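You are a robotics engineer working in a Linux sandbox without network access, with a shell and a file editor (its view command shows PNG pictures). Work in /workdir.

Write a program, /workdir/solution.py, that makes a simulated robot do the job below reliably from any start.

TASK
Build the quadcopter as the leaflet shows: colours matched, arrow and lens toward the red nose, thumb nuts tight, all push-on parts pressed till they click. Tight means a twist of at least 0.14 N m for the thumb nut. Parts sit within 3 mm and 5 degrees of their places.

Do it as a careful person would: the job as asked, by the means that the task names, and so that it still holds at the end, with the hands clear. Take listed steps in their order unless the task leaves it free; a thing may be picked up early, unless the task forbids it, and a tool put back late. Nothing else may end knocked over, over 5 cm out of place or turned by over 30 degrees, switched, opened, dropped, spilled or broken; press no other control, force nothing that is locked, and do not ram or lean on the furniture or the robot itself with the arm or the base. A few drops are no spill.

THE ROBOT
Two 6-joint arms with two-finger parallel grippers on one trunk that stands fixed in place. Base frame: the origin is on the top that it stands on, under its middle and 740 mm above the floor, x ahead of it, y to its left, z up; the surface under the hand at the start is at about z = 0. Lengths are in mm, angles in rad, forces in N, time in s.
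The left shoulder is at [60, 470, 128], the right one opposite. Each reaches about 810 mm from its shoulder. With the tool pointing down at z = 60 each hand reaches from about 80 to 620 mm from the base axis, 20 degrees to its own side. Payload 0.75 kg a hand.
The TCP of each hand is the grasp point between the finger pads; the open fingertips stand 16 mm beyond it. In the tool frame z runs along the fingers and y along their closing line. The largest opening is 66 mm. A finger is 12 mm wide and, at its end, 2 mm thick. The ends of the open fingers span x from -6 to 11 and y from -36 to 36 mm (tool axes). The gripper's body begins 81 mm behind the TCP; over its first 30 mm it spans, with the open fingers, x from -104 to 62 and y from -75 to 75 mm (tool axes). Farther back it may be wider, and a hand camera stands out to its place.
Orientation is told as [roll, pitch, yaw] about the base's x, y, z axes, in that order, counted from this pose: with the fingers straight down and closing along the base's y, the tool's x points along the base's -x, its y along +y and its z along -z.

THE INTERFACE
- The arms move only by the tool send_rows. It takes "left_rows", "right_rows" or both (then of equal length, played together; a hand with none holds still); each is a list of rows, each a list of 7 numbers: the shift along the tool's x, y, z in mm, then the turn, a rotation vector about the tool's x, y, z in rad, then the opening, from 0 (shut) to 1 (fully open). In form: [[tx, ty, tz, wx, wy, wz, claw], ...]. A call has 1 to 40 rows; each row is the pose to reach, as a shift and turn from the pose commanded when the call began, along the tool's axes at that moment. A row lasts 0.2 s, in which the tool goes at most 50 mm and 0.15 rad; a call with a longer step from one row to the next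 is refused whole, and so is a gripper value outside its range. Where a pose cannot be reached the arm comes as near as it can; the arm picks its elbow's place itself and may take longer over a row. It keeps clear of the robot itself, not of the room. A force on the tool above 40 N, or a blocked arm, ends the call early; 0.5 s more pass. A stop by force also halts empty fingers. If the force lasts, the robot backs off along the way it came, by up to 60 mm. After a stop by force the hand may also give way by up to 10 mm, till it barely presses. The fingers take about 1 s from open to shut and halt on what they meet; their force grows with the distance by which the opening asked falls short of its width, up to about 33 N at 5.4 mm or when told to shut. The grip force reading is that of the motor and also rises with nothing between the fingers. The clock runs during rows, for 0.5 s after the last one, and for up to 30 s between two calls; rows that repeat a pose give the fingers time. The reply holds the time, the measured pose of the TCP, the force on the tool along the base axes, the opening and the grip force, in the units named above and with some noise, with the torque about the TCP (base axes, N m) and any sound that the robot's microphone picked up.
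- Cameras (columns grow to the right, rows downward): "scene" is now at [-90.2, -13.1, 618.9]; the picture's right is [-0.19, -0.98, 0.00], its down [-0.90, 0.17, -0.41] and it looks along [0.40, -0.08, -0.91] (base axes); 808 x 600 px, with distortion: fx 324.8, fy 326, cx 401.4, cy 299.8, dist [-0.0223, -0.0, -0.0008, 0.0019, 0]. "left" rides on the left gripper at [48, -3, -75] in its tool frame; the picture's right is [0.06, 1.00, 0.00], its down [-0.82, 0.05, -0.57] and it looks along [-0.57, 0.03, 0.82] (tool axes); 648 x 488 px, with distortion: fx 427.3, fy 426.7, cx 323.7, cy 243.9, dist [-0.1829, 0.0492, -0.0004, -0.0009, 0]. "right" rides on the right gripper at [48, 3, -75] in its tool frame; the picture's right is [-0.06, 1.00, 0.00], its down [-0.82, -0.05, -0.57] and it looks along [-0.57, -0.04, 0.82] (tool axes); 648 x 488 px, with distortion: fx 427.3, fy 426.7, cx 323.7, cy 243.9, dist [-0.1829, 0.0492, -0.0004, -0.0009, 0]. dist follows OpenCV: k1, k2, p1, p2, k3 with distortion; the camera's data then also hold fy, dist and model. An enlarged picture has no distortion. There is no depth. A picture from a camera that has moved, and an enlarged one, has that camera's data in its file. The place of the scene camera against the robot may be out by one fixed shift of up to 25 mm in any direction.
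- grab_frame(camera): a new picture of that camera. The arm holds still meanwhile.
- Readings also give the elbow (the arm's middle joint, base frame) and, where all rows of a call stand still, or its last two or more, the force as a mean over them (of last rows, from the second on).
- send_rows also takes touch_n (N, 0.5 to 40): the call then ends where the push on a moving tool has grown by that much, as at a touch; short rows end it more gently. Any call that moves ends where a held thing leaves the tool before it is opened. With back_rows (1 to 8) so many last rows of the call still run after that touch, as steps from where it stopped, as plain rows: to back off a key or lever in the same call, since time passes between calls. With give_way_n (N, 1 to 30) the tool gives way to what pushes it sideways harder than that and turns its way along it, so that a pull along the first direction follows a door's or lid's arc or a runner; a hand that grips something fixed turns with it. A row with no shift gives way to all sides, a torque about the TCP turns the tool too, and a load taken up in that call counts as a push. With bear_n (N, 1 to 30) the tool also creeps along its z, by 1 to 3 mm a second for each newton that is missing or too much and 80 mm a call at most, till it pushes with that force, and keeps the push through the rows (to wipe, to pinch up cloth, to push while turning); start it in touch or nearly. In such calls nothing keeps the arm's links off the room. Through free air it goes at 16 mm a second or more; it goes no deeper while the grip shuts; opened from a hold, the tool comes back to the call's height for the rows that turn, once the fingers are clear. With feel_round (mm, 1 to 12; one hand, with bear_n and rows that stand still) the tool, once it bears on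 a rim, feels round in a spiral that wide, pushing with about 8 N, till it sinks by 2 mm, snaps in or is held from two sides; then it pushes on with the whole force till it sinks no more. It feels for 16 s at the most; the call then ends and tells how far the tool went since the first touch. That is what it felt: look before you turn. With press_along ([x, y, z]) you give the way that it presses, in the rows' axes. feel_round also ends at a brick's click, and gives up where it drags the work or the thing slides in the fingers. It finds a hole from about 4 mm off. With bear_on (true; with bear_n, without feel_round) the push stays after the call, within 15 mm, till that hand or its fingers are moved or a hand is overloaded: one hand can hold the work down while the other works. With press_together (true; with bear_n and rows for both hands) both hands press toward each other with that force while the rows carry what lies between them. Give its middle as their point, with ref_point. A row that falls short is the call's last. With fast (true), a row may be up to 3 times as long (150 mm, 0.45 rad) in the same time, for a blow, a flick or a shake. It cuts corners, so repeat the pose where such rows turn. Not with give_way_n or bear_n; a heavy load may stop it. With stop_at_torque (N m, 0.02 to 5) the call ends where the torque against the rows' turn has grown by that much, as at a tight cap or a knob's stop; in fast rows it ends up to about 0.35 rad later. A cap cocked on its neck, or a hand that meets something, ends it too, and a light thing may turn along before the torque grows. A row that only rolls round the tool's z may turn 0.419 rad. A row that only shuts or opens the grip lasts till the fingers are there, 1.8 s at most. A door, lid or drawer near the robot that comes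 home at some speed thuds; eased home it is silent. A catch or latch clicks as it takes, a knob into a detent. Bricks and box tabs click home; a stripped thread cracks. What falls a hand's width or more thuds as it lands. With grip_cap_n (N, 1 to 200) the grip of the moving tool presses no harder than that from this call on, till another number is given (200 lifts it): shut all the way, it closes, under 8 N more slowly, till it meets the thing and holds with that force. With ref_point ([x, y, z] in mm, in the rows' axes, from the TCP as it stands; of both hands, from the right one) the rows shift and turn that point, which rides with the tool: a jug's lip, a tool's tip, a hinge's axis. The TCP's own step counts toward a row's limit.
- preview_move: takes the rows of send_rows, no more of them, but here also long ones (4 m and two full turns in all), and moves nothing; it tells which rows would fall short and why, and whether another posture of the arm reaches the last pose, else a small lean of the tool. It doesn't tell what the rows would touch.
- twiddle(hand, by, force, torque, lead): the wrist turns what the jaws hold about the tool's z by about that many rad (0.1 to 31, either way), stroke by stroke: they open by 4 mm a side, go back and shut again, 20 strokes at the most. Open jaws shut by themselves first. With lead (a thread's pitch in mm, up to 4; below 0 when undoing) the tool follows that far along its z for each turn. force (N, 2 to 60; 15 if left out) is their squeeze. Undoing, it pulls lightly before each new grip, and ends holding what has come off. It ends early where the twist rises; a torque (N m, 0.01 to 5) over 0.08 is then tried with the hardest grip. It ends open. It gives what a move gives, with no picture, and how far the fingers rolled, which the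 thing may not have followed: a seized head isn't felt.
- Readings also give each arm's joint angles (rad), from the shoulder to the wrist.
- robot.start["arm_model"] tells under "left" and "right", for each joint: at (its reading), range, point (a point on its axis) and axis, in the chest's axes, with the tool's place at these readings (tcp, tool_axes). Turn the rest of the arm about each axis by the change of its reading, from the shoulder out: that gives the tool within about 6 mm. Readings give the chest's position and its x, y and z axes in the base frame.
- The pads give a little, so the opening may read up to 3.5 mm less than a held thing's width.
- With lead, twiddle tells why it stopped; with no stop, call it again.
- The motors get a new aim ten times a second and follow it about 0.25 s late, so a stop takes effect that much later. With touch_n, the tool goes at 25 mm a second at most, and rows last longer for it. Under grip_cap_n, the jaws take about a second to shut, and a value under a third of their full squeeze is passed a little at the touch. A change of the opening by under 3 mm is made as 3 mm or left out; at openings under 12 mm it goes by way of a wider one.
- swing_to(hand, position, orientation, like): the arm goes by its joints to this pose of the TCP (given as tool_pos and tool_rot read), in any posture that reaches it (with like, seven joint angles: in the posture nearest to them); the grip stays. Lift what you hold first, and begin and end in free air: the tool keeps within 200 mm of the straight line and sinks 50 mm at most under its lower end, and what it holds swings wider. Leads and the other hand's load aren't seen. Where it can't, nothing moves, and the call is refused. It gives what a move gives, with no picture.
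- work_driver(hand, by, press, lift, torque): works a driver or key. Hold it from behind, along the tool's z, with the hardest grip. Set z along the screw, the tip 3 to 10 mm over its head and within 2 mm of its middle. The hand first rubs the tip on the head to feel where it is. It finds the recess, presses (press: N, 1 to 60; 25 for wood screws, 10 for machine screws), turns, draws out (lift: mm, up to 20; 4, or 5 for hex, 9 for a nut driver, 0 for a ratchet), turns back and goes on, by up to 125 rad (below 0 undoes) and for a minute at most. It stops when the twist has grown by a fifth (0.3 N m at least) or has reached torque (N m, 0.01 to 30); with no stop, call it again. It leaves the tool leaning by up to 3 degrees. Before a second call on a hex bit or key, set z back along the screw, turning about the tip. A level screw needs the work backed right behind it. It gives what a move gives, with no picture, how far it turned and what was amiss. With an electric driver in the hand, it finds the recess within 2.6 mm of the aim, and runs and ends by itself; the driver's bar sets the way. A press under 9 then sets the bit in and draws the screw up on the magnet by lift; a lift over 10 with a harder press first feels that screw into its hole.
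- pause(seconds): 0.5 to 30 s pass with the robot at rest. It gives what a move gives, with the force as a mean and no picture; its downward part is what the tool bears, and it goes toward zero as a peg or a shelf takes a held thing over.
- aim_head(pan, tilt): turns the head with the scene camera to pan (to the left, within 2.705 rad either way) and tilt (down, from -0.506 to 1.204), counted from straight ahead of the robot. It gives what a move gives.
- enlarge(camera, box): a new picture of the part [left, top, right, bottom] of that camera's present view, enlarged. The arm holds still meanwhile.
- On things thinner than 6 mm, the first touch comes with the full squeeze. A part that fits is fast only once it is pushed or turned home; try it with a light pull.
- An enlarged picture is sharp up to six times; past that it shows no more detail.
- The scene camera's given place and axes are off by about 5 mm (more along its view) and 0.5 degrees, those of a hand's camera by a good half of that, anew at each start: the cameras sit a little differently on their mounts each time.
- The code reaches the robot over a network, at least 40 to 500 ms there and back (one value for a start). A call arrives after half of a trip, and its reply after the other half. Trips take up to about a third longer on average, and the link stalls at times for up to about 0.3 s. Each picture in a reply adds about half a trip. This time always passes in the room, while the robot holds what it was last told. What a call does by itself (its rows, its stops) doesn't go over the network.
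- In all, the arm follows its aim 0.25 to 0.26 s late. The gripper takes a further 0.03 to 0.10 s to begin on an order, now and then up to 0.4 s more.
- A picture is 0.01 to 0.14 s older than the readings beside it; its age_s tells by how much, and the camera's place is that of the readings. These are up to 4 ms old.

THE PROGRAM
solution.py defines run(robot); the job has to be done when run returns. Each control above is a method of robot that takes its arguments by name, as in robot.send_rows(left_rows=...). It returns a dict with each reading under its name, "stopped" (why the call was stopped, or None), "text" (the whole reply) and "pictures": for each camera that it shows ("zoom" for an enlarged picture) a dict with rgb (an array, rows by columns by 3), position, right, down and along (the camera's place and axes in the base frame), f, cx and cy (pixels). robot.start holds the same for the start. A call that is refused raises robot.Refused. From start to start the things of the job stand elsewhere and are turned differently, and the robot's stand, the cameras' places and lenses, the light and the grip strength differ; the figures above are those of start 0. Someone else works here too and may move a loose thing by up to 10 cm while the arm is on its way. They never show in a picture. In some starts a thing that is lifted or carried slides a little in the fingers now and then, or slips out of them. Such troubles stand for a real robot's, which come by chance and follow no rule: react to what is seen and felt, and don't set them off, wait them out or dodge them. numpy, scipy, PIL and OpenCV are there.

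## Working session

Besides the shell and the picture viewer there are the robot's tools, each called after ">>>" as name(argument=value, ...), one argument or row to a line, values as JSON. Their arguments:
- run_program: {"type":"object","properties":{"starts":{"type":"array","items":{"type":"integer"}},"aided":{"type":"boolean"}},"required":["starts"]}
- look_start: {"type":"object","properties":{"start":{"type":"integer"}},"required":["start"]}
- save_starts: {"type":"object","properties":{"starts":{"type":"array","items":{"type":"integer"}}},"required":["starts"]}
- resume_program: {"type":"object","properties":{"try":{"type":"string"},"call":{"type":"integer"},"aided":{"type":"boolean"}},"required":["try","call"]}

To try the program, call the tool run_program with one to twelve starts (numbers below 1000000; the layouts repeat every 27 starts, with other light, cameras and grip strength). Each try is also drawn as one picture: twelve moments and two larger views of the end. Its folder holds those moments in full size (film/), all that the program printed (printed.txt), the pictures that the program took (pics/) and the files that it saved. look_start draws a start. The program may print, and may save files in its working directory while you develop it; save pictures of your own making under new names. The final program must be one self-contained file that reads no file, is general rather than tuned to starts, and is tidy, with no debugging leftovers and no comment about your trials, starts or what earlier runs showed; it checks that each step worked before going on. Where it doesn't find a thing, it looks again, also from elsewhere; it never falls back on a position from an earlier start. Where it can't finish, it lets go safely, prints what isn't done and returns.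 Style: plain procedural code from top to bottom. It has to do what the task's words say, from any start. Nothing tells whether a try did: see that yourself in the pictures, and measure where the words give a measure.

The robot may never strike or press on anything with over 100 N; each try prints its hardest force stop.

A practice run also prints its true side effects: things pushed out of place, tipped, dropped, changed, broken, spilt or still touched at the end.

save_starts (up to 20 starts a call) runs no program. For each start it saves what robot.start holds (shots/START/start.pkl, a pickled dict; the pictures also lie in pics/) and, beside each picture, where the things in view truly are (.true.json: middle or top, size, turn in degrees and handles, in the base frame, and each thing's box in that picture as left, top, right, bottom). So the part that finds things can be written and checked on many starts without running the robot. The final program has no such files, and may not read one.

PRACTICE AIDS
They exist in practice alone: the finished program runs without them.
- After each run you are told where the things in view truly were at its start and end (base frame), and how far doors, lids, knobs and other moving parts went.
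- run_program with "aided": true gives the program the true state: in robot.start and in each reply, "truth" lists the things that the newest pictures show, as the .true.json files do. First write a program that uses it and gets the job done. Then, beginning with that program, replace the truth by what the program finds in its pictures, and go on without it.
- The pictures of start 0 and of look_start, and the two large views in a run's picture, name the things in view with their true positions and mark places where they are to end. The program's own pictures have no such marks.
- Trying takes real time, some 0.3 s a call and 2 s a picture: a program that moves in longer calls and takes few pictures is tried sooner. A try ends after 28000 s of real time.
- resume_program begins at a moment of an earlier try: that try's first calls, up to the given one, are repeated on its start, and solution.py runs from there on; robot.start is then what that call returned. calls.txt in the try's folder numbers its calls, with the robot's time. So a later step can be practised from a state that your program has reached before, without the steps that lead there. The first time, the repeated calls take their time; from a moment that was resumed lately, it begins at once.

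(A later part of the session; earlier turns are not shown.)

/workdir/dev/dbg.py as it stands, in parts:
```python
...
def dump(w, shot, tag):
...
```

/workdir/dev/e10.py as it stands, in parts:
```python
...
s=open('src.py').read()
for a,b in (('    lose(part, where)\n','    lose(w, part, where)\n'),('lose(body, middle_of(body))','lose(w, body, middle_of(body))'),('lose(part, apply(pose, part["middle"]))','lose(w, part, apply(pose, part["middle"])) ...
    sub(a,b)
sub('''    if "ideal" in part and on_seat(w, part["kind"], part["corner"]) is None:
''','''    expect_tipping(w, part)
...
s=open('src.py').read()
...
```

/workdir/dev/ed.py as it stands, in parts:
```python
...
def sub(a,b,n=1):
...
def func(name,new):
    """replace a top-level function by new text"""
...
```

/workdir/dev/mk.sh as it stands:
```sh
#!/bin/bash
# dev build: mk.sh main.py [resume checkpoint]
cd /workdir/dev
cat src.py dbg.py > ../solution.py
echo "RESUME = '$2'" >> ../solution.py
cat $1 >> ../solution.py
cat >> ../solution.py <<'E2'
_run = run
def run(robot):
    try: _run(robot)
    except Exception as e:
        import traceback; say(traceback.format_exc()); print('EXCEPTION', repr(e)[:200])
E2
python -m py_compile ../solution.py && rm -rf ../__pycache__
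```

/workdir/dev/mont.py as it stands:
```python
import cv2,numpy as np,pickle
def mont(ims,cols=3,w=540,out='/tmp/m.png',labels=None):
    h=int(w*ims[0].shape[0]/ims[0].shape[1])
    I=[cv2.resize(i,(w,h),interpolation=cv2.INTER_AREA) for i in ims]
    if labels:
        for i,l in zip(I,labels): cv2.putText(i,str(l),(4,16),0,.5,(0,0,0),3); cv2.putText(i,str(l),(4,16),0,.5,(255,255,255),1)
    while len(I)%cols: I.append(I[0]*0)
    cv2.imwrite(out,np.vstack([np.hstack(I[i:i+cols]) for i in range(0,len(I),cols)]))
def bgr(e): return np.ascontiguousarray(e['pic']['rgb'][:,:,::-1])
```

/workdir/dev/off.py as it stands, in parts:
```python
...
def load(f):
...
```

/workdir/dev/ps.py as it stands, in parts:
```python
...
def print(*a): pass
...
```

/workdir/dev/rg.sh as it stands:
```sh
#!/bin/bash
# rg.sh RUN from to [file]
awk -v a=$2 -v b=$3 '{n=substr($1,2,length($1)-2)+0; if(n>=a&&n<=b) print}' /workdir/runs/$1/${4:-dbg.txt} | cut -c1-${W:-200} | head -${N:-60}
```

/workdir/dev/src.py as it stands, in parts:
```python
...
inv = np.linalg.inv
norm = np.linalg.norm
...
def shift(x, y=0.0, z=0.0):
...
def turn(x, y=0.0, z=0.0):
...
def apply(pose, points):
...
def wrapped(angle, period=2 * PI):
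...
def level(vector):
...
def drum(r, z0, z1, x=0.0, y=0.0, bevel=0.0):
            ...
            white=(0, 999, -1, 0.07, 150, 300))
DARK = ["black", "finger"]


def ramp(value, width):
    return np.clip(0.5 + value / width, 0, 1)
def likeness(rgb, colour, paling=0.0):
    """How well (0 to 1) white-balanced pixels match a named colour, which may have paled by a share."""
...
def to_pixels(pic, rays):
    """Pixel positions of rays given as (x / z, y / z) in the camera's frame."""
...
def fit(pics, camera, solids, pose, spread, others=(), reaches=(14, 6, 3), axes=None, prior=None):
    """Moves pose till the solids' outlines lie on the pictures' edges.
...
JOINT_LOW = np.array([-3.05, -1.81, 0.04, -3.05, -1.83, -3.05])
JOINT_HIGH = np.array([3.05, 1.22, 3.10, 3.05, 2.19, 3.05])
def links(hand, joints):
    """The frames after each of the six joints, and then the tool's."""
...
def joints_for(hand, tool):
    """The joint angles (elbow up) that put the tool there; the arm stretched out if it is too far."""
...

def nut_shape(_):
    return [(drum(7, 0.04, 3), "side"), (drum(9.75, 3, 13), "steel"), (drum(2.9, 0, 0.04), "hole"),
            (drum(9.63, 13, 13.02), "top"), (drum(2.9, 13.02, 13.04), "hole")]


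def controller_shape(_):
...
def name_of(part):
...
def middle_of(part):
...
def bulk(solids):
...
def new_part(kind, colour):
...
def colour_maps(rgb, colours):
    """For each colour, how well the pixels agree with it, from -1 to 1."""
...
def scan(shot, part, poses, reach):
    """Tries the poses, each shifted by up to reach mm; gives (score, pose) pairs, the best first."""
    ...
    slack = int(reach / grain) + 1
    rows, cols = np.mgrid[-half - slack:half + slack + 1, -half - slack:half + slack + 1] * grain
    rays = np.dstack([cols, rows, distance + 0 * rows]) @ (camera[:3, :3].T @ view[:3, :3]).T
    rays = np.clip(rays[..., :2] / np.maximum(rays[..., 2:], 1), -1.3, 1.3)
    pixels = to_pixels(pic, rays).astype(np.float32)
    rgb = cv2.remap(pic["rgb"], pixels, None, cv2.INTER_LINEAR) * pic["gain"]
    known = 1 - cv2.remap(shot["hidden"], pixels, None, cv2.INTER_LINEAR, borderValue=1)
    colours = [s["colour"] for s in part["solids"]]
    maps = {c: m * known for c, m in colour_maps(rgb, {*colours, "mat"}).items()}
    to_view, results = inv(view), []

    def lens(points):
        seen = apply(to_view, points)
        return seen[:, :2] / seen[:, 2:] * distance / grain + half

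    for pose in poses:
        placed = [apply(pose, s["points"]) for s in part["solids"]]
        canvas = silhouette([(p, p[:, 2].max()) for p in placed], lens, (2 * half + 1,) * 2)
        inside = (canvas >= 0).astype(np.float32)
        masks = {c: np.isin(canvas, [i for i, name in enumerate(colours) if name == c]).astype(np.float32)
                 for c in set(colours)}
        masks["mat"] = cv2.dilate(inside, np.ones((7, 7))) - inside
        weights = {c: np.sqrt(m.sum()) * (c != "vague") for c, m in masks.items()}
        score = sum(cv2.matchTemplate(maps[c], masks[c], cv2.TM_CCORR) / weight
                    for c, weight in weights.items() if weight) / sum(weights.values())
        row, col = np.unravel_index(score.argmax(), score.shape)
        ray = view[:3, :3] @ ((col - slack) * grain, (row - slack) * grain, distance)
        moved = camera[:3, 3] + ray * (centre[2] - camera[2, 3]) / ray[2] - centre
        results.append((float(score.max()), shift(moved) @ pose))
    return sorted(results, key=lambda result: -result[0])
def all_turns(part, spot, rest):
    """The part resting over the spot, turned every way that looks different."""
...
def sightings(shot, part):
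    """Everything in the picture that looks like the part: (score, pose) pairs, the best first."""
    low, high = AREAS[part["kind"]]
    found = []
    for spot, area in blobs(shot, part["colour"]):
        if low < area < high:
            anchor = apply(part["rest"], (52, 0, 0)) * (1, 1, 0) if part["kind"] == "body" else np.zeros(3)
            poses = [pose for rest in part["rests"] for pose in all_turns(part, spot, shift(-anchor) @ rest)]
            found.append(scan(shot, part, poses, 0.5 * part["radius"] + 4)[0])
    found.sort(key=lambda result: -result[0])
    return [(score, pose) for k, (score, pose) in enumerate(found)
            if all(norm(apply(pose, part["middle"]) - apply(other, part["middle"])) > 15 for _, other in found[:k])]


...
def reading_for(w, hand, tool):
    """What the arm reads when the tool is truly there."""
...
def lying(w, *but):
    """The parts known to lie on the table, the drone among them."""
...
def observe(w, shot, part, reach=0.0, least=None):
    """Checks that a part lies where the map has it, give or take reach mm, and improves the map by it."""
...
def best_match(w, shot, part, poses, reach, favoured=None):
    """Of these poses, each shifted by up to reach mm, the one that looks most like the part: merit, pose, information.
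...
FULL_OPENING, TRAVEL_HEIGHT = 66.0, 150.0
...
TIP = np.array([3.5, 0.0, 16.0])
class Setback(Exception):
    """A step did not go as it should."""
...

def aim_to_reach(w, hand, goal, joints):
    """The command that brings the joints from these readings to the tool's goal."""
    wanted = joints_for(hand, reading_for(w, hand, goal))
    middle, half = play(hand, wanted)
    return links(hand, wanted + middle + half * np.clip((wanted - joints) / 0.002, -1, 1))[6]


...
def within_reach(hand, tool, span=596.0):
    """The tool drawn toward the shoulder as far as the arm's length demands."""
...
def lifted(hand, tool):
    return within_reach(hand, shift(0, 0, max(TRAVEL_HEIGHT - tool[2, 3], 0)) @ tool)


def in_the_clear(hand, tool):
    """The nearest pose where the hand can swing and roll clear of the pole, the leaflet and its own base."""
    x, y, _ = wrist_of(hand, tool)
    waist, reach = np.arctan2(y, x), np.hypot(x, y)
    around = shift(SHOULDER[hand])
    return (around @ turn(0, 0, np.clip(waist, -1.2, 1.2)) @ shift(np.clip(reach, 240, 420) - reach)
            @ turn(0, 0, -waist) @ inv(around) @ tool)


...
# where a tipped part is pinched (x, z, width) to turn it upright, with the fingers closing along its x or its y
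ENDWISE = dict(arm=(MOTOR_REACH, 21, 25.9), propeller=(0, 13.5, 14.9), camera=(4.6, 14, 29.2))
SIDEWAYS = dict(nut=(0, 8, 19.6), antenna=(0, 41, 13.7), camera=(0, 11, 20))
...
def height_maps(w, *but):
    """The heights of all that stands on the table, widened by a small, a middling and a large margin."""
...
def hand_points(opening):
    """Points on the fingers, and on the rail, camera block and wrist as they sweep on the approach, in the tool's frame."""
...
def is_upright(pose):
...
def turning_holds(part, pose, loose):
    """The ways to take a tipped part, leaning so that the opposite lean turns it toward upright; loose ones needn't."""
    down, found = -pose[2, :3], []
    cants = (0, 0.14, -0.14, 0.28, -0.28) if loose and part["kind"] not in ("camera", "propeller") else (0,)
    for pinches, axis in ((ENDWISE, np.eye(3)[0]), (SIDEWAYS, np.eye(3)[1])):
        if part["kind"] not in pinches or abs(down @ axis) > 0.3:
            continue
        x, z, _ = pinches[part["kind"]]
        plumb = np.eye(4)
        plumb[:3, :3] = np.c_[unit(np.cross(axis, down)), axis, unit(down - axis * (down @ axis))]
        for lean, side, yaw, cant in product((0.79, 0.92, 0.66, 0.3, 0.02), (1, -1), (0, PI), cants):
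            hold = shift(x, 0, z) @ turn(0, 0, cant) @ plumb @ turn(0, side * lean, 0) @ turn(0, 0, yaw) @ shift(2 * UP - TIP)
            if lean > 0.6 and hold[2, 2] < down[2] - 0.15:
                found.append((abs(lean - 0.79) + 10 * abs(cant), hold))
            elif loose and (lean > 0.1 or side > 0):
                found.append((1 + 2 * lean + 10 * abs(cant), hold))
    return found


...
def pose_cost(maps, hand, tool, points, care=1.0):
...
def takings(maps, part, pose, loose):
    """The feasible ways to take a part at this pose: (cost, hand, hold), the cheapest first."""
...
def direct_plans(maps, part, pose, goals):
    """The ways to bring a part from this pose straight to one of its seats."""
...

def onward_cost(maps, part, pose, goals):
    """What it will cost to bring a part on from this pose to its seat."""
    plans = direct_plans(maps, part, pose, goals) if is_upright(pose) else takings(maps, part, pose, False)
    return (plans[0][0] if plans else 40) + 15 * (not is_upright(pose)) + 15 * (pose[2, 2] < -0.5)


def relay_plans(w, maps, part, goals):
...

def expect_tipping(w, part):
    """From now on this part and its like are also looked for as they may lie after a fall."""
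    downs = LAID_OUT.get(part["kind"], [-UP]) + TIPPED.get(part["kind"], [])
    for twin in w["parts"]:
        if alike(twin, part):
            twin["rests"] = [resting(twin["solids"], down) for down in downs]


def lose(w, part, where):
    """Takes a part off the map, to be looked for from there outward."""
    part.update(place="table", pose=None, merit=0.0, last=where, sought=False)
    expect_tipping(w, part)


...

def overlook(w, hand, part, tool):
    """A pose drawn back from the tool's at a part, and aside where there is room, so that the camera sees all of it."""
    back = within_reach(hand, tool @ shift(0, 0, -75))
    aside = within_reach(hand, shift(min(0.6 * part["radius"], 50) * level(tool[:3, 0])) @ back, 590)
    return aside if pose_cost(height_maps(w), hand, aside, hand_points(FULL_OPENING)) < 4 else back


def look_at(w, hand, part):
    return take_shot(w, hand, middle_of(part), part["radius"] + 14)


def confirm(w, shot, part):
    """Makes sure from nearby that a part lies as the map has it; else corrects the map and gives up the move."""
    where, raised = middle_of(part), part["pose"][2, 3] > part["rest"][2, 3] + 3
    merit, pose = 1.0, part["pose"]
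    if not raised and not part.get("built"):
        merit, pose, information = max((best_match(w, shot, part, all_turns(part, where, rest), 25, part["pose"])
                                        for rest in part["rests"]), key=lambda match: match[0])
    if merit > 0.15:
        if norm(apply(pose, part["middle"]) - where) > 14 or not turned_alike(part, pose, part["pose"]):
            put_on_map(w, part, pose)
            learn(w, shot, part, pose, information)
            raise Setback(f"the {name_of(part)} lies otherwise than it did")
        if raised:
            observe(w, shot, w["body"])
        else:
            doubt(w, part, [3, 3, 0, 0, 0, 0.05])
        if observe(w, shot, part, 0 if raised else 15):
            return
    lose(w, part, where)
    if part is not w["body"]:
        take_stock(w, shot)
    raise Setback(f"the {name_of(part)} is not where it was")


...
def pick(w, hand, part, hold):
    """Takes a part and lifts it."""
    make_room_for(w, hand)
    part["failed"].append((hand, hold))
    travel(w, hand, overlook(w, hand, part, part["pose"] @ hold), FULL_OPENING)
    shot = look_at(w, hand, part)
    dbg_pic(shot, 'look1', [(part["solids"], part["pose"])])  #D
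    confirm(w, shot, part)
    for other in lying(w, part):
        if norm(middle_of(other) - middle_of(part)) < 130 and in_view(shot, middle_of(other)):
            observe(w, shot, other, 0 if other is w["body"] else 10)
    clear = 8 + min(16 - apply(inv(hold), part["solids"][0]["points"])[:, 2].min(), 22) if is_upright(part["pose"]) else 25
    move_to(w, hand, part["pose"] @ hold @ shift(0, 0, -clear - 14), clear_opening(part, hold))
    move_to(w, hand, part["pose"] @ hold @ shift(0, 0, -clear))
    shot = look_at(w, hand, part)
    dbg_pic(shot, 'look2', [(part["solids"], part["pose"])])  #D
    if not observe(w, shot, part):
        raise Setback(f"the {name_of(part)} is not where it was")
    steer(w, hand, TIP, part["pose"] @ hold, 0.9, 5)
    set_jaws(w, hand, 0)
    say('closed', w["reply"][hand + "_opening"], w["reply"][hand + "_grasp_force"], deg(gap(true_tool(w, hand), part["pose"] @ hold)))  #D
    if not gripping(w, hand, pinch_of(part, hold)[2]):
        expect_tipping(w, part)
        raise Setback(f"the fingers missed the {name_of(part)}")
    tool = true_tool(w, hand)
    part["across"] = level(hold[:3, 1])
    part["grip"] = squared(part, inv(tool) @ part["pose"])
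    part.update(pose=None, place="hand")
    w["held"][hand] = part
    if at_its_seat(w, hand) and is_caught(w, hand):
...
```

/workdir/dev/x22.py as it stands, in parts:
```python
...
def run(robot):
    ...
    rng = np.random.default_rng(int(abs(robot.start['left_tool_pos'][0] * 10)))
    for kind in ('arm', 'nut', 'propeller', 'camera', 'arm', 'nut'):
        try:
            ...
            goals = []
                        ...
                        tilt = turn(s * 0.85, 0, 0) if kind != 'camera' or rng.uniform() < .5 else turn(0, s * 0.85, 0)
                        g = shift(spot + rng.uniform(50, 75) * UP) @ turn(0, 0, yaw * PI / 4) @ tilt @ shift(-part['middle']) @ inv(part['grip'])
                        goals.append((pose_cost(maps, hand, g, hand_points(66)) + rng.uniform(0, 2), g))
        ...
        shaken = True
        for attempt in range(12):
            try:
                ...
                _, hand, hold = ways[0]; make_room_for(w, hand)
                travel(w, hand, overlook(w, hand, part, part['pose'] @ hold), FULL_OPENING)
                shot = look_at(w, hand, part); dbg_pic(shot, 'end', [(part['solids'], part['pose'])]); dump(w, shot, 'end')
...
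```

```bash
cd /workdir/dev; ./rg.sh 050_start3 150 165; ./rg.sh 050_start3 536 554; ./rg.sh 050_start2 109 121; ./rg.sh 050_start3 160 165 moves.txt;  ./rg.sh 050_start2 115 121 moves.txt; ./rg.sh 050_start3 548 554 moves.txt
```

```text
[152]   match purple arm [(0.03, -152)]
[152]   match purple arm [(0.45, 134)]
[152]   match purple arm [(0.04, -102), (0.12, 150), (0.16, 143)]
[152]   observe purple arm 0.64 [-0.23 -0.73  1.25 -0.32  0.1   0.02]
[152]   observe purple arm 0.64 [ 0.37  1.05 -0.47  0.35 -0.12 -0.28]
[156]   observe purple arm 0.67 [-0.67 -0.85  0.03 -0.28  0.19  0.22]
[163] closed 24.5 33.3 [ 0.13 -0.61  0.03  0.15  0.09 -0.35]
[164] send_rows TEXT stopped in row 3 (left hand): the held thing left the tool; the commanded pose is now the measured one ['stopped in row 3 (left hand): the held thing left the tool; the commanded 
[164]    STOP left [204.5, 304.3, 74.7] [0.073, -0.798, 0.752] [-0.3, 1.0, -0.6] [1.389, 0.024, 0.0, 2.334, -0.606, 1.393, 2.473] rows 3
[164] SETBACK the purple arm slipped out of the fingers
[538]   match orange arm [(0.01, 168)]
[538]   match orange arm [(0.57, 142)]
[538]   match orange arm [(0.12, -33)]
[538]   observe orange arm 0.64 [ 0.51  0.4   0.87 -1.01 -0.17 -0.09]
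[538]   observe orange arm 0.84 [-0.17  1.19 -0.99  0.73 -0.21 -0.19]
[542]   observe orange arm 0.67 [-0.11  0.04  0.62 -0.95 -0.12 -0.17]
[549] closed 24.5 32.9 [ 0.4   0.18  0.11  0.27  0.14 -0.09]
[552] grip orange arm q 0.58 1 change [-0.17  0.26 -0.39 -0.4  -0.25 -0.01] open 24.5
[553] send_rows TEXT stopped in row 5 (left hand): the held thing left the tool; the commanded pose is now the measured one ['stopped in row 5 (left hand): the held thing left the tool; the commanded 
[553]    STOP left [133.8, 225.7, 147.1] [0.136, 0.66, -1.925] [-0.3, -0.2, 0.5] [1.552, 0.051, 0.0, 1.937, -0.36, 1.728, -0.37] rows 21
[553] SETBACK the orange arm slipped out of the fingers
[109]   observe purple arm 0.45 [-0.09  0.04  0.4  -0.23 -0.19  0.04]
[117] closed 24.6 33.0 [ 0.48  0.29  0.1  -0.02  0.26 -0.19]
[120] grip purple arm q 0.01 15 change [ 0.7  -0.01 -9.52 -0.83 29.43  2.39] open 25.9
[120] SETBACK the purple arm is not made out in the fingers
[121] send_rows TEXT stopped in row 1 (left hand): the held thing left the tool; the commanded pose is now the measured one ['stopped in row 1 (left hand): the held thing left the tool; the commanded 
[121]    STOP left [340.9, 312.9, 58.8] [0.082, 0.587, 0.717] [0.3, -0.3, -0.1] [0.255, 0.29, 0.0, 1.901, 0.428, 1.398, 0.773] rows 2
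[160] step_to steer l tip [208.47 316.41  17.82] dq [ 2.  3. -3.  0.  0.  1.] F [-0.8, -3.4, 3.5] T [0.28, -0.07, 0.19] open 38.8
[160]    miss [-0.41  0.54  0.16]
[161] step_to steer l tip [208.31 316.37  15.56] dq [-1. -1. -2.  1.  1.  3.] F [-0.6, -2.0, 4.7] T [0.29, -0.08, 0.22] open 38.8
[161]    miss [-0.25  0.58 -0.58]
[162] step_to steer l tip [208.01 317.36  12.14] dq [ 1.  0. -0. -2.  1. -1.] F [0.3, -1.9, 3.7] T [0.28, -0.06, 0.15] open 38.8
[162]    miss [ 0.06 -0.41 -0.16]
[163] set_jaws pick l tip [207.91 317.55  11.93] dq [ 0. -1.  1. -1. -1.  0.] F [1.0, -2.3, 3.9] T [0.19, -0.06, 0.14] open 24.5
[164] follow move_to l tip [206.86 318.55  56.97] dq [-1. -7.  5. -3. -2.  3.] F [-0.3, 1.0, -0.6] T [0.02, -0.01, 0.03] open 0.0
[165] set_jaws recover l tip [206.86 318.55  56.97] dq [0. 0. 0. 0. 0. 0.] F [-0.1, 0.9, 1.4] T [0.01, -0.04, 0.01] open 0.0
[115] step_to steer l tip [332.85 301.48  11.58] dq [-1.  0.  3. -3.  0.  2.] F [1.1, -0.8, -4.4] T [0.09, 0.18, -0.16] open 38.9
[115]    miss [1.27 0.7  0.16]
[116] step_to steer l tip [333.85 301.72  11.5 ] dq [-1. -2.  4. -1. -5. -3.] F [10.4, -3.2, -3.6] T [0.0, 0.26, -0.09] open 38.9
[116]    miss [0.26 0.46 0.24]
[117] set_jaws pick l tip [333.7  301.85  11.6 ] dq [-1.  0. -1.  2.  2.  0.] F [7.2, -2.2, 0.5] T [-0.03, 0.08, 0.0] open 24.6
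[118] follow move_to l tip [332.07 302.84  56.22] dq [ 0. -6.  9.  2. -5.  3.] F [-0.5, -0.5, -6.6] T [-0.07, -0.24, 0.09] open 25.9
[121] set_jaws recover l tip [332.69 302.93  56.73] dq [ 1. -0. -1. -1.  0.  1.] F [0.3, -0.3, -0.1] T [0.04, 0.0, 0.0] open 0.0
[548] step_to steer l tip [ 87.66 232.52  11.91] dq [-0. -2.  1.  1. -2. -2.] F [1.8, 7.8, 0.2] T [-0.3, 0.09, -0.13] open 38.8
[548]    miss [-0.09  0.26 -0.24]
[549] set_jaws pick l tip [ 87.18 232.56  11.53] dq [-2.  1. -1. -0.  0. -2.] F [1.0, 7.4, 0.5] T [-0.27, 0.17, -0.07] open 24.5
[550] follow move_to l tip [ 86.87 233.58  54.96] dq [ 1.  3.  3. -3. -2. -4.] F [0.6, 0.8, -7.2] T [-0.32, 0.08, -0.11] open 24.5
[553] follow travel l tip [135.95 240.12 132.09] dq [-1330.  -183.   167.   639.  -140. -1445.] F [-0.3, -0.2, 0.5] T [-0.12, 0.09, 0.0] open 0.0
[554] set_jaws recover l tip [135.95 240.12 131.99] dq [ 0.  0.  0. -0. -0. -0.] F [-0.4, 1.2, 0.9] T [-0.12, 0.07, 0.01] open 0.0
```

```bash
cd /workdir/dev; ./rg.sh 050_start3 335 349 | grep -E "match|observe purple|SETBACK"; ./rg.sh 050_start3 343 349 moves.txt; ls ../runs/050_start3 | grep -E "^d0(33|34|35|43)";  ls ../runs/050_start4 | grep -E "^d0(25|26|33|34)"; ./rg.sh 050_start4 253 268 | grep -E "match|observe orange|SETBACK"; ./rg.sh 050_start4 262 268 moves.txt
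```

```text
[338]   match purple propeller [(0.06, 99)]
[338]   match purple propeller [(0.21, 98), (0.32, -84)]
[338]   observe purple propeller 0.44 [ 0.91  0.89 -5.57 -0.27 -3.74  0.45]
[342]   observe purple propeller 0.5 [ 0.6   0.38 -2.47 -0.66 -0.88  0.48]
[349] SETBACK the right hand is held up
[343] step_to steer r tip [ 196.77 -348.4    24.55] dq [ 0. -1. -4. -1.  0.  2.] F [1.9, 0.2, 3.4] T [-0.13, 0.23, 0.13] open 27.6
[343]    miss [-1.47 -0.54 -0.53]
[344] step_to steer r tip [ 191.45 -348.57   20.52] dq [ 2.  1. -2.  1.  1.  1.] F [2.3, 0.7, 2.7] T [-0.17, 0.25, 0.11] open 27.6
[344]    miss [-0.27 -0.78 -0.19]
[345] step_to steer r tip [ 186.75 -348.84   16.99] dq [ 3. -0. -1.  2.  1.  2.] F [1.9, 0.3, 2.9] T [-0.12, 0.25, 0.12] open 27.6
[345]    miss [ 0.29 -0.93 -0.33]
[346] step_to steer r tip [ 183.07 -349.51   13.13] dq [ 2. -1. -1.  1. -0.  2.] F [1.7, -0.7, 4.5] T [-0.13, 0.23, 0.11] open 27.6
[346]    miss [-0.16 -0.66 -0.17]
[347] step_to steer r tip [ 183.24 -350.11   11.54] dq [-1. -6. -3.  0.  9.  4.] F [1.8, 0.7, 13.5] T [-0.28, 0.38, 0.17] open 27.6
[347]    miss [-0.33 -0.07 -2.26]
[348] step_to steer r tip [ 183.22 -349.88   11.15] dq [ -1. -14.  -6.   0.  21.   7.] F [4.7, -1.2, 32.0] T [-0.62, 0.6, 0.31] open 28.0
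[348]    miss [-0.31 -0.29 -5.55]
[349] step_to steer r tip [ 185.49 -350.76    9.88] dq [ -8. -15.  -5.  -3.  12.   5.] F [4.2, -2.4, 37.2] T [-0.63, 0.63, 0.22] open 27.6
[349]    miss [-2.58  0.59 -4.29]
d0330_lookout.jpg
d0332_lookout.jpg
d0334_lookout.jpg
d0338_look1.jpg
d0342_look2.jpg
d0354_look1.jpg
d0358_look2.jpg
d0433_look1.jpg
d0437_look2.jpg
d0252_lookout.jpg
d0258_look1.jpg
d0262_look2.jpg
d0336_look1.jpg
d0340_look2.jpg
d0349_held.jpg
[258]   match orange propeller [(0.13, 144)]
[258]   match orange propeller [(0.37, -30), (0.23, 145)]
[258]   observe orange propeller 0.44 [ 2.46 -4.05 -3.47  3.03 -0.57 -0.37]
[262]   observe orange propeller 0.49 [ 0.39  0.5   0.76  1.57  0.81 -0.3 ]
[268] SETBACK the left hand is held up
[263] step_to steer l tip [  92.   -130.59   20.14] dq [ 2. -4. 12. -4. -9.  8.] F [-1.5, 10.0, 2.0] T [0.2, -0.05, -0.18] open 27.7
[263]    miss [-1.46 -1.77  1.27]
[264] step_to steer l tip [  86.49 -136.21   17.58] dq [-3. -1.  2. -1. -4. -2.] F [-1.8, 11.3, 1.1] T [-0.18, -0.03, 0.15] open 27.7
[264]    miss [ 1.45  0.14 -0.1 ]
[265] step_to steer l tip [  85.37 -139.27   13.98] dq [ 1. -2.  2. -2.  1.  2.] F [-0.9, 11.1, 2.2] T [-0.08, 0.08, 0.07] open 27.7
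[265]    miss [-0.05 -0.49 -0.44]
[266] step_to steer l tip [  84.91 -141.58   12.87] dq [-0. -6. -0.  4. -1. -6.] F [-1.2, 11.0, 4.1] T [0.18, 0.13, -0.15] open 27.7
[266]    miss [-0.46  0.58 -3.26]
[267] step_to steer l tip [  84.61 -144.36   12.51] dq [  1.  -6.  -6. -12.  -2.  -3.] F [0.7, -2.9, 10.1] T [0.17, 0.27, -0.23] open 27.7
[267]    miss [-0.15  3.36 -6.84]
[268] step_to steer l tip [  84.89 -143.05   12.19] dq [  1.  -9.   0. -11.  -4.   5.] F [-0.7, 10.1, 6.7] T [-0.2, 0.16, 0.12] open 27.7
[268]    miss [-0.44  2.05 -6.52]
```

```bash
cd /workdir/dev; python v.py 050_start3 0338 0342 0433 0437; cp /tmp/m.png /tmp/m1.png; python v.py 050_start4 0258 0262 0336 0340; python -c "
import cv2,numpy as np
cv2.imwrite('/tmp/m.png',np.vstack([cv2.imread('/tmp/m1.png'),cv2.imread('/tmp/m.png')]))"
```

```text
(no output)
```

View /tmp/m.png

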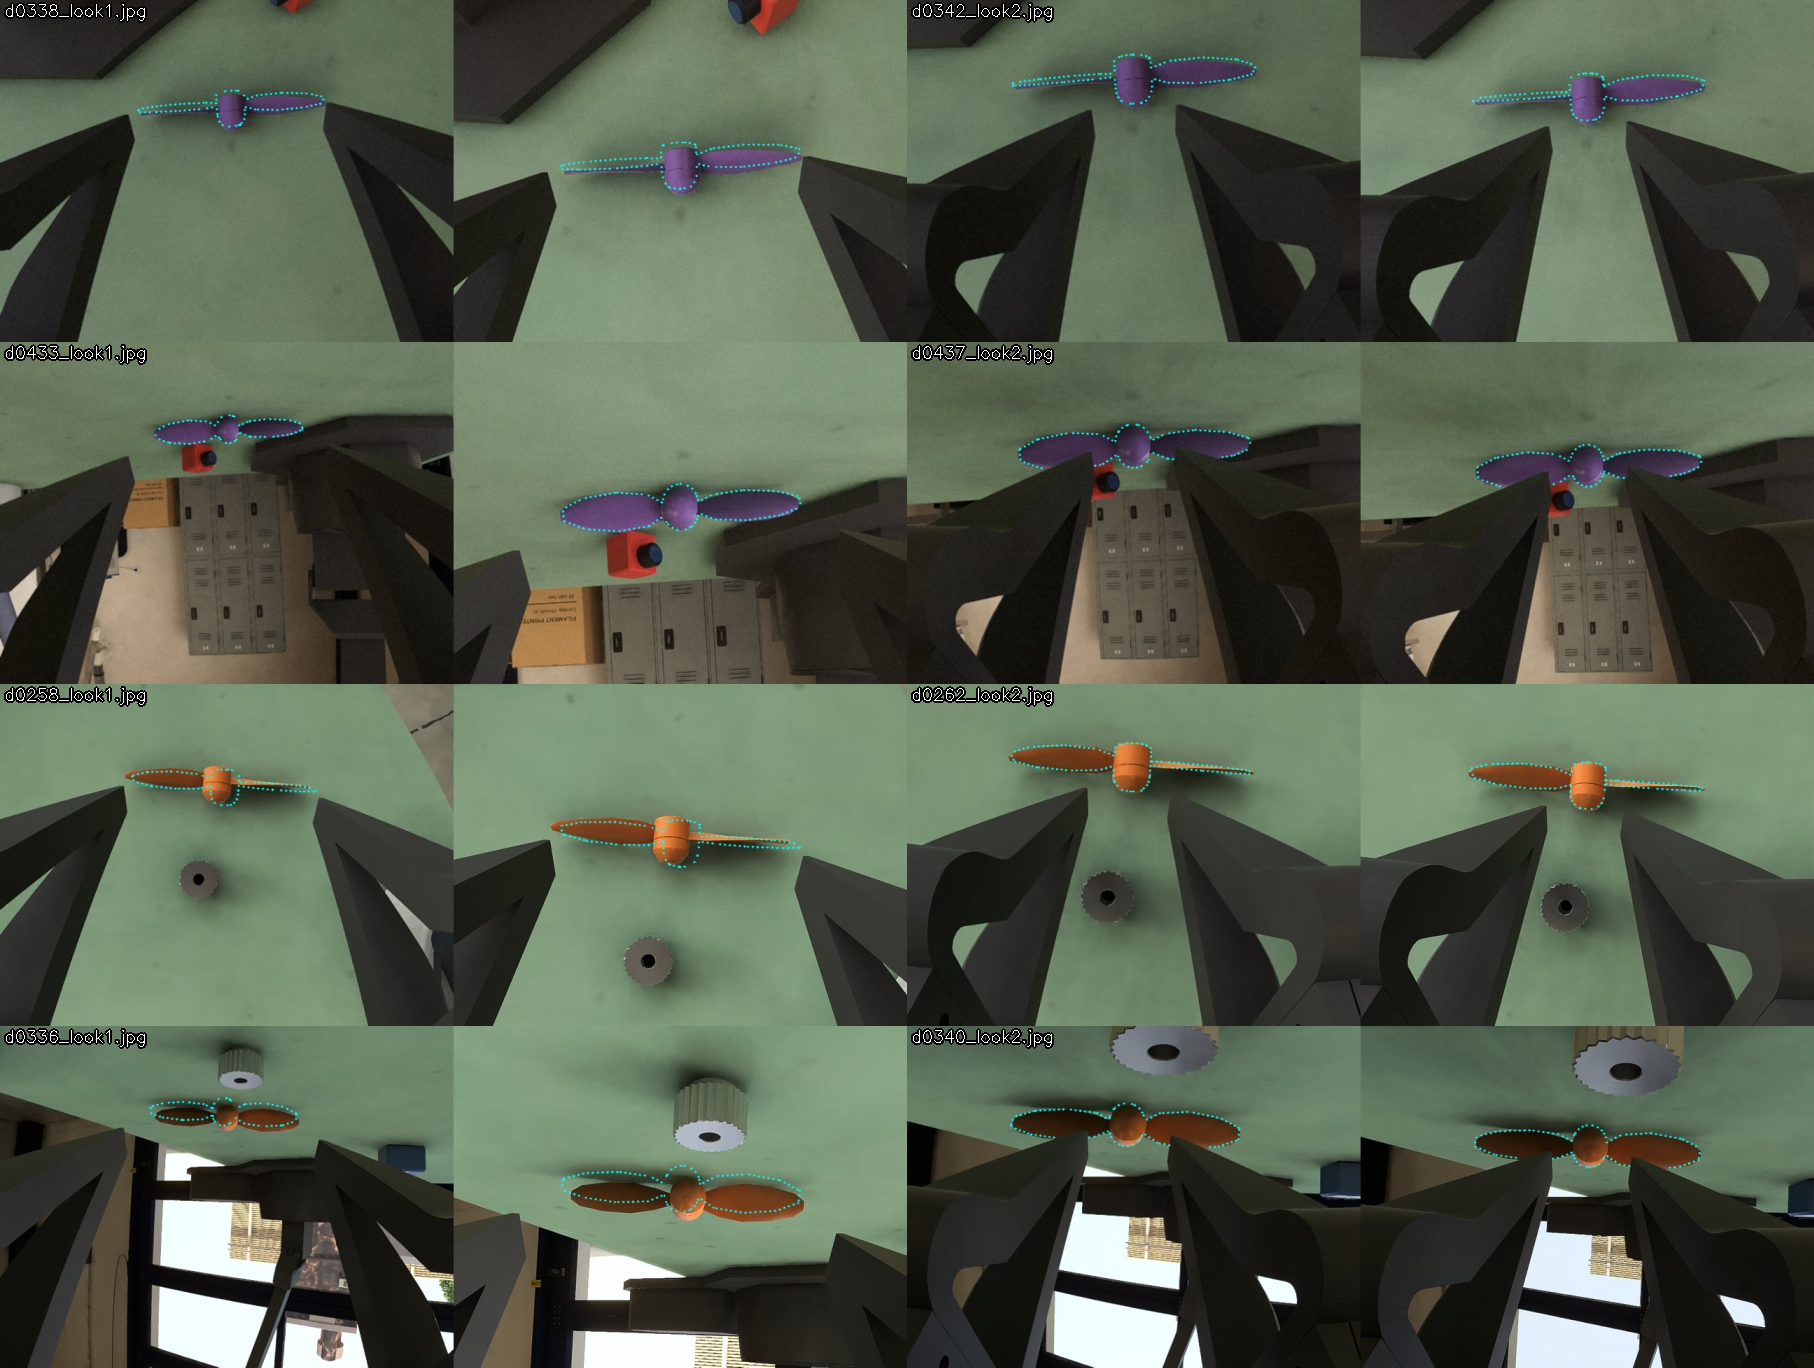

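```bash
cd /workdir/dev; cat > e11.py <<'EOF'
from ed import *
sub('propeller=(0, 13.5, 14.9)','propeller=(0, 16.5, 14.4)')
func('onward_cost','''def onward_cost(maps, part, pose, goals):
    """What it will cost to bring a part on from this pose to its seat; for a tipped one, turning it up comes first."""
    plans = direct_plans(maps, part, pose, goals) if is_upright(pose) else takings(maps, part, pose, False)
    cost = min(plans[0][0], 40) if plans else 40
    return cost if is_upright(part["pose"]) else cost / 4 + 15 * (not is_upright(pose)) + 15 * (pose[2, 2] < -0.5)
''')
sub('''def aim_to_reach(w, hand, goal, joints):
    """The command that brings the joints from these readings to the tool's goal."""
    wanted = joints_for(hand, reading_for(w, hand, goal))
''','''def attainable(hand, tool, near, margin=0.06):
    """The pose with its joints held within their ranges, coming from a pose near it."""
    beside = joints_for(hand, near)
    return links(hand, np.clip(beside + wrapped(joints_for(hand, tool) - beside), JOINT_LOW + margin, JOINT_HIGH - margin))[6]


def aim_to_reach(w, hand, goal, joints):
    """The command that brings the joints from these readings to the tool's goal."""
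    wanted = joints_for(hand, attainable(hand, reading_for(w, hand, goal), links(hand, joints)[6], 0.03))
''')
sub('''    return within_reach(hand, shift(0, 0, max(TRAVEL_HEIGHT - tool[2, 3], 0)) @ tool)
''','''    return attainable(hand, within_reach(hand, shift(0, 0, max(TRAVEL_HEIGHT - tool[2, 3], 0)) @ tool), tool)
''')
sub('''    return (around @ turn(0, 0, np.clip(waist, -1.2, 1.2)) @ shift(np.clip(reach, 240, 420) - reach)
            @ turn(0, 0, -waist) @ inv(around) @ tool)
''','''    return attainable(hand, around @ turn(0, 0, np.clip(waist, -1.2, 1.2)) @ shift(np.clip(reach, 240, 420) - reach)
                      @ turn(0, 0, -waist) @ inv(around) @ tool, tool)
''')
func('overlook','''def overlook(w, hand, part, tool):
    """A pose drawn back from the tool's at a part, and aside where there is room, so that the camera sees all of it."""
    view = (tool @ w["mount"][hand])[:3, 2]
    too_flat = max(np.arccos(-view[2]) - 1.0, 0)
    steeper = tool @ shift(TIP) @ turn(0, too_flat, 0) @ shift(-TIP)
    back = attainable(hand, within_reach(hand, steeper @ shift(0, 0, -75)), tool, 0.1)
    aside = within_reach(hand, shift(min(0.6 * part["radius"], 50) * level(tool[:3, 0])) @ back, 590)
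    return aside if pose_cost(height_maps(w), hand, aside, hand_points(FULL_OPENING)) < 4 else back
''')
sub('''found.append((abs(lean - 0.79) + 10 * abs(cant), hold))''','''found.append((abs(lean - 0.79) + 10 * abs(cant) + 0.5 * (hold[:3, 0] @ down > 0), hold))''')
sub('''    if not observe(w, shot, part):
        raise Setback(f"the {name_of(part)} is not where it was")
    steer''','''    if not is_upright(part["pose"]): dump(w, shot, 'tipped2')  #D
    if not observe(w, shot, part, least=0.35 if is_upright(part["pose"]) else 0.25):
        raise Setback(f"the {name_of(part)} is not where it was")
    steer''')
sub('''    where, raised = middle_of(part), part["pose"][2, 3] > part["rest"][2, 3] + 3
''','''    where, raised = middle_of(part), part["pose"][2, 3] > part["rest"][2, 3] + 3
    if len(part["rests"]) > 1 and part["kind"] != "antenna": w["about"] = part; dump(w, shot, 'tipped')  #D
''')
func('nut_shape','''def nut_shape(_):
    return [(drum(7, 0.04, 2.98), "side"), (drum(9.75, 3, 13), "steel"), (drum(9.63, 13, 13.02), "top"),
            (drum(2.9, 13.02, 13.04), "hole"), (drum(9.63, 2.98, 3), "top"), (drum(6.8, 0.02, 0.04), "boss"),
            (drum(2.9, 0, 0.02), "hole")]
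''')
EOF
python e11.py; cat off.py; cat > t50.py <<'EOF'
exec(open('/workdir/dev/off.py').read())
import glob
def say(*a): pass
truth=dict(zip(['0/s0202','0/s0481','1/s0130','1/s0479','2/s0365','2/s0967','3/s0296','3/s0622','4/s0224','4/s0580','5/s0123','5/s0341'],'U D U U D U U D S U D U'.split()))
for k,t in truth.items():
    shot,w=load('050_start'+k+'*'); pic=shot['pics'][1]
    p=min(lying(w),key=lambda p:norm(to_pixels(pic,(lambda s:s[:2]/s[2])(apply(inv(shot['camera']),middle_of(p))))-np.array(pic['rgb'].shape[1::-1])/2))
    p.update(bulk(new_part('nut','top')['solids'])); expect_tipping(w,p)
    out=[]
    for rest in p['rests']:
        m,pose,_=best_match(w,shot,p,all_turns(p,middle_of(p),rest),25); out.append(m)
        if rest[2,2]<-.5:
            out.append(fit(shot['pics'][1:],shot['camera'],p['solids'][5:6],pose,[.3,.3,.3,.001,.001,.001],(),(6,4))[1])
    print(k,t,np.round(out,2))
EOF
python t50.py
```

```text
import sys; sys.path.insert(0,"/workdir/dev")
import pickle,glob,time,json
exec(open('/workdir/dev/src.py').read()+open('/workdir/dev/dbg.py').read())
from mont import mont
np.set_printoptions(precision=2,suppress=True,linewidth=170)
def camT(p):
    T=np.eye(4); R=np.array([p['right'],p['down'],p['along']]).T; u,_,v=np.linalg.svd(R); T[:3,:3]=u@v; T[:3,3]=p['position']; return T
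def toolT(r,h):
    T=np.eye(4); T[:3,:3]=Rotation.from_euler('xyz',r[h+'_tool_rot']).as_matrix()@np.diag([-1.,1,-1]); T[:3,3]=r[h+'_tool_pos']; return T
def draw(pic,solids,T,others=(),img=None,col=(255,255,0)):
    I=np.ascontiguousarray(np.clip(pic['rgb'],0,255).astype(np.uint8)[:,:,::-1]) if img is None else img
    r=outline(pic,solids,T,others,3)
    for q in to_pixels(pic,r['rays']): cv2.circle(I,(int(round(q[0]*4)),int(round(q[1]*4))),3,col,-1,cv2.LINE_AA,2)
    return I
NAMES={'drone body':'body','motor arm':'arm','top deck':'deck','flight controller':'controller','canopy':'canopy','battery pack':'battery','drone camera':'camera','antenna':'antenna','propeller':'propeller','thumb nut':'nut'}
def truth_of(L):
    out=[]
    for e in L:
        for t in e['truth'] or []:
            if t['name'] in NAMES and not any(o['name']==t['name'] and np.hypot(*np.subtract(o['centre'],t['centre'])[:2])<3 for o in out): out.append(t)
    return out
def mounts(L):
    M={}
    for e in L[:2]:
        h=e['cam']; a=picture(e['pic']); a['gain']=white_balance(a['rgb']); N=inv(camT(e['pic']))@toolT(e['r'],h)
        T,q,n,_=fit([a],np.eye(4),fingers(66,'black'),N,[3,3,3,.004,.004,.004],(),(40,25,14,6,3)); M[h]=inv(T)
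    return M
def shot_of(e,M):
    h=e['cam']; a=picture(e['pic']); a['gain']=white_balance(a['rgb']); tool=toolT(e['r'],h)
    F=fingers(e['r'][h+'_opening'])
    return dict(pics=[a],camera=tool@M[h],hidden=hidden_pixels(a,[(F,inv(M[h]))]),tool=tool,others=[(F,tool)])
PARTS=[new_part(k,c) for k,c,n in KIT]

def load(f):
    s,w=pickle.load(open(glob.glob('/workdir/runs/'+f)[0],'rb'))
    for p in s['pics']: p['rgb']=p['rgb'].astype(np.float32)
    return s,w
def say(*a): print(*[np.round(x, 2) if isinstance(x, (float, np.floating)) else x for x in a])
0/s0202 U [0.41 0.13 0.23 0.01]
0/s0481 D [0.38 0.16 0.43 0.42]
1/s0130 U [0.43 0.14 0.26 0.01]
1/s0479 U [0.38 0.11 0.22 0.01]
2/s0365 D [0.4  0.19 0.43 0.4 ]
2/s0967 U [0.41 0.15 0.28 0.03]
3/s0296 U [0.38 0.13 0.24 0.01]
3/s0622 D [0.37 0.14 0.38 0.29]
4/s0224 S [0.02 0.09 0.04 0.28]
4/s0580 U [0.42 0.12 0.26 0.01]
5/s0123 D [0.36 0.18 0.41 0.43]
5/s0341 U [0.   0.13 0.   0.02]
```

```bash
cd /workdir/dev; cat > t51.py <<'EOF'
exec(open('/workdir/dev/off.py').read())
shot,w=load('050_start5/s0341*'); pic=shot['pics'][0]
rgb=pic['rgb']*pic['gain']; print(pic['gain'])
m=likeness(rgb,'mat')
p=min(lying(w),key=lambda p:norm(middle_of(p)[:2]-(449,-483)))
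s=apply(inv(shot['camera']),middle_of(p)); q=to_pixels(pic,s[:2]/s[2]).astype(int); print(q, rgb[q[1],q[0]+12], rgb[q[1],q[0]+60], rgb[q[1]+40,q[0]])
print(scan(shot,p,[p['pose']],25)[0][0])
cv2.imwrite('/tmp/m.png',np.hstack([pic['rgb'][:,:,::-1],np.dstack([m*255]*3)]).clip(0,255).astype(np.uint8))
EOF
python t51.py; ./rg.sh 050_start5 333 341
```

```text
[0.79 0.78 0.75]
[323 116] [140.96 150.   156.2 ] [122.85 146.09 119.98] [122.06 147.66 120.74]
0.6651677489280701
[333] send_rows TEXT None ['right hand out of reach, approached as far as the arm can: row 12 (row 12: joint 5 at its end (1 is at the shoulder); short by 5.0 mm and 0.0 rad)']
[333] SETBACK the right arm's move was cut short
[333] ##### TIPPED nut down [ 1. -0. -0.] [ 449.64 -483.14    9.74] []
[333] ===== carry nut 19.5 right [ 449.64 -483.14    9.74] [ 430.   -406.52]
[336]   match nut [(0.29, 5)]
[336]   match nut [(0.1, -150), (0.08, 25), (0.16, -2), (0.12, -73)]
[336]   match nut [(0.13, -3)]
[336] SETBACK the nut lies otherwise than it did
[341] ##### END nut down [ 0.  0. -1.] [ 449.84 -483.32    6.51] []
```

```bash
cd /workdir/dev; cat > e12.py <<'EOF'
from ed import *
s=open('src.py').read()
s=s.replace('lose(w, ','lose(')
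open('src.py','w').write(s)
sub('''    part.update(place="table", pose=None, merit=0.0, last=where, sought=False)
    expect_tipping(w, part)
''','''    part.update(place="table", pose=None, merit=0.0, last=where, sought=False)
''')
sub('''        expect_tipping(w, part)
        raise Setback(f"the fingers missed''','''        raise Setback(f"the fingers missed''')
sub('''    part["failed"].append((hand, hold))
''','''    part["failed"].append((hand, hold))
    if len(part["failed"]) > 2:
        expect_tipping(w, part)
''')
sub('''        lose(part, part["last"])
''','''        lose(part, part["last"])
        expect_tipping(w, part)
''')
sub('''                lose(part, apply(tool @ part["grip"], part["middle"]))
''','''                lose(part, apply(tool @ part["grip"], part["middle"]))
                expect_tipping(w, part)
''')
sub('''for rest in part["rests"] for pose in all_turns(part, spot, shift(-anchor) @ rest)]''','''for rest in part["rests"] if rest[2, 2] > -0.5 for pose in all_turns(part, spot, shift(-anchor) @ rest)]''')
sub('''        merit, pose, information = max((best_match(w, shot, part, all_turns(part, where, rest), 25, part["pose"])
                                        for rest in part["rests"]), key=lambda match: match[0])
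''','''        matches = [best_match(w, shot, part, all_turns(part, where, rest), 25, part["pose"]) for rest in part["rests"]]
        if part["kind"] == "nut" and len(matches) > 1 and matches[-1][0]:
            del matches[0 if shows_boss(shot, part, matches[-1][1]) else -1]
        merit, pose, information = max(matches, key=lambda match: match[0])
''')
sub('''def confirm(w, shot, part):''','''def shows_boss(shot, nut, pose):
    """Whether the ring of a nut's underside is to be seen where this pose has it."""
    boss = [s for s in nut["solids"] if s["colour"] == "boss"]
    return fit(shot["pics"][1:], shot["camera"], boss, pose, [0.3] * 3 + [0.001] * 3, reaches=(6, 4))[1] > 0.15


def confirm(w, shot, part):''')
sub('''    maps = {c: m * known for c, m in colour_maps(rgb, {*colours, "mat"}).items()}
''','''    maps = {c: m * known for c, m in colour_maps(rgb, {*colours, "top", "mat"}).items()}
''')
sub('''        masks = {c: np.isin(canvas, [i for i, name in enumerate(colours) if name == c]).astype(np.float32)
                 for c in set(colours)}
''','''        names = [ON_ITS_SIDE.get(c, c) for c in colours] if abs(pose[2, 2]) < 0.5 else colours
        masks = {c: np.isin(canvas, [i for i, name in enumerate(names) if name == c]).astype(np.float32) for c in set(names)}
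''')
sub('''DARK = ["black", "finger"]
''','''DARK = ["black", "finger"]
# bright metal mirrors the mat but where it faces up, so its looks change on a part that lies on its side
ON_ITS_SIDE = dict(steel="top", side="top", top="steel", boss="steel", hole="vague")
''')
sub('colour_maps(rgb, {*colours, "top", "mat"})','colour_maps(rgb, {*colours, *ON_ITS_SIDE.values(), "mat"})')
EOF
python e12.py; grep -n "def lose" -A3 src.py; sed -i "s/for kind in ('arm', 'nut', 'propeller', 'camera', 'arm', 'nut'):/for kind in ('nut', 'camera', 'propeller', 'nut', 'arm', 'camera', 'nut'):/; s/rng.uniform(50, 75)/rng.uniform(30, 65)/; s/range(12)/range(8)/" x22.py; ./mk.sh x22.py
```

```text
1432:def lose(part, where):
1433-    """Takes a part off the map, to be looked for from there outward."""
1434-    part.update(place="table", pose=None, merit=0.0, last=where, sought=False)
1435-
```

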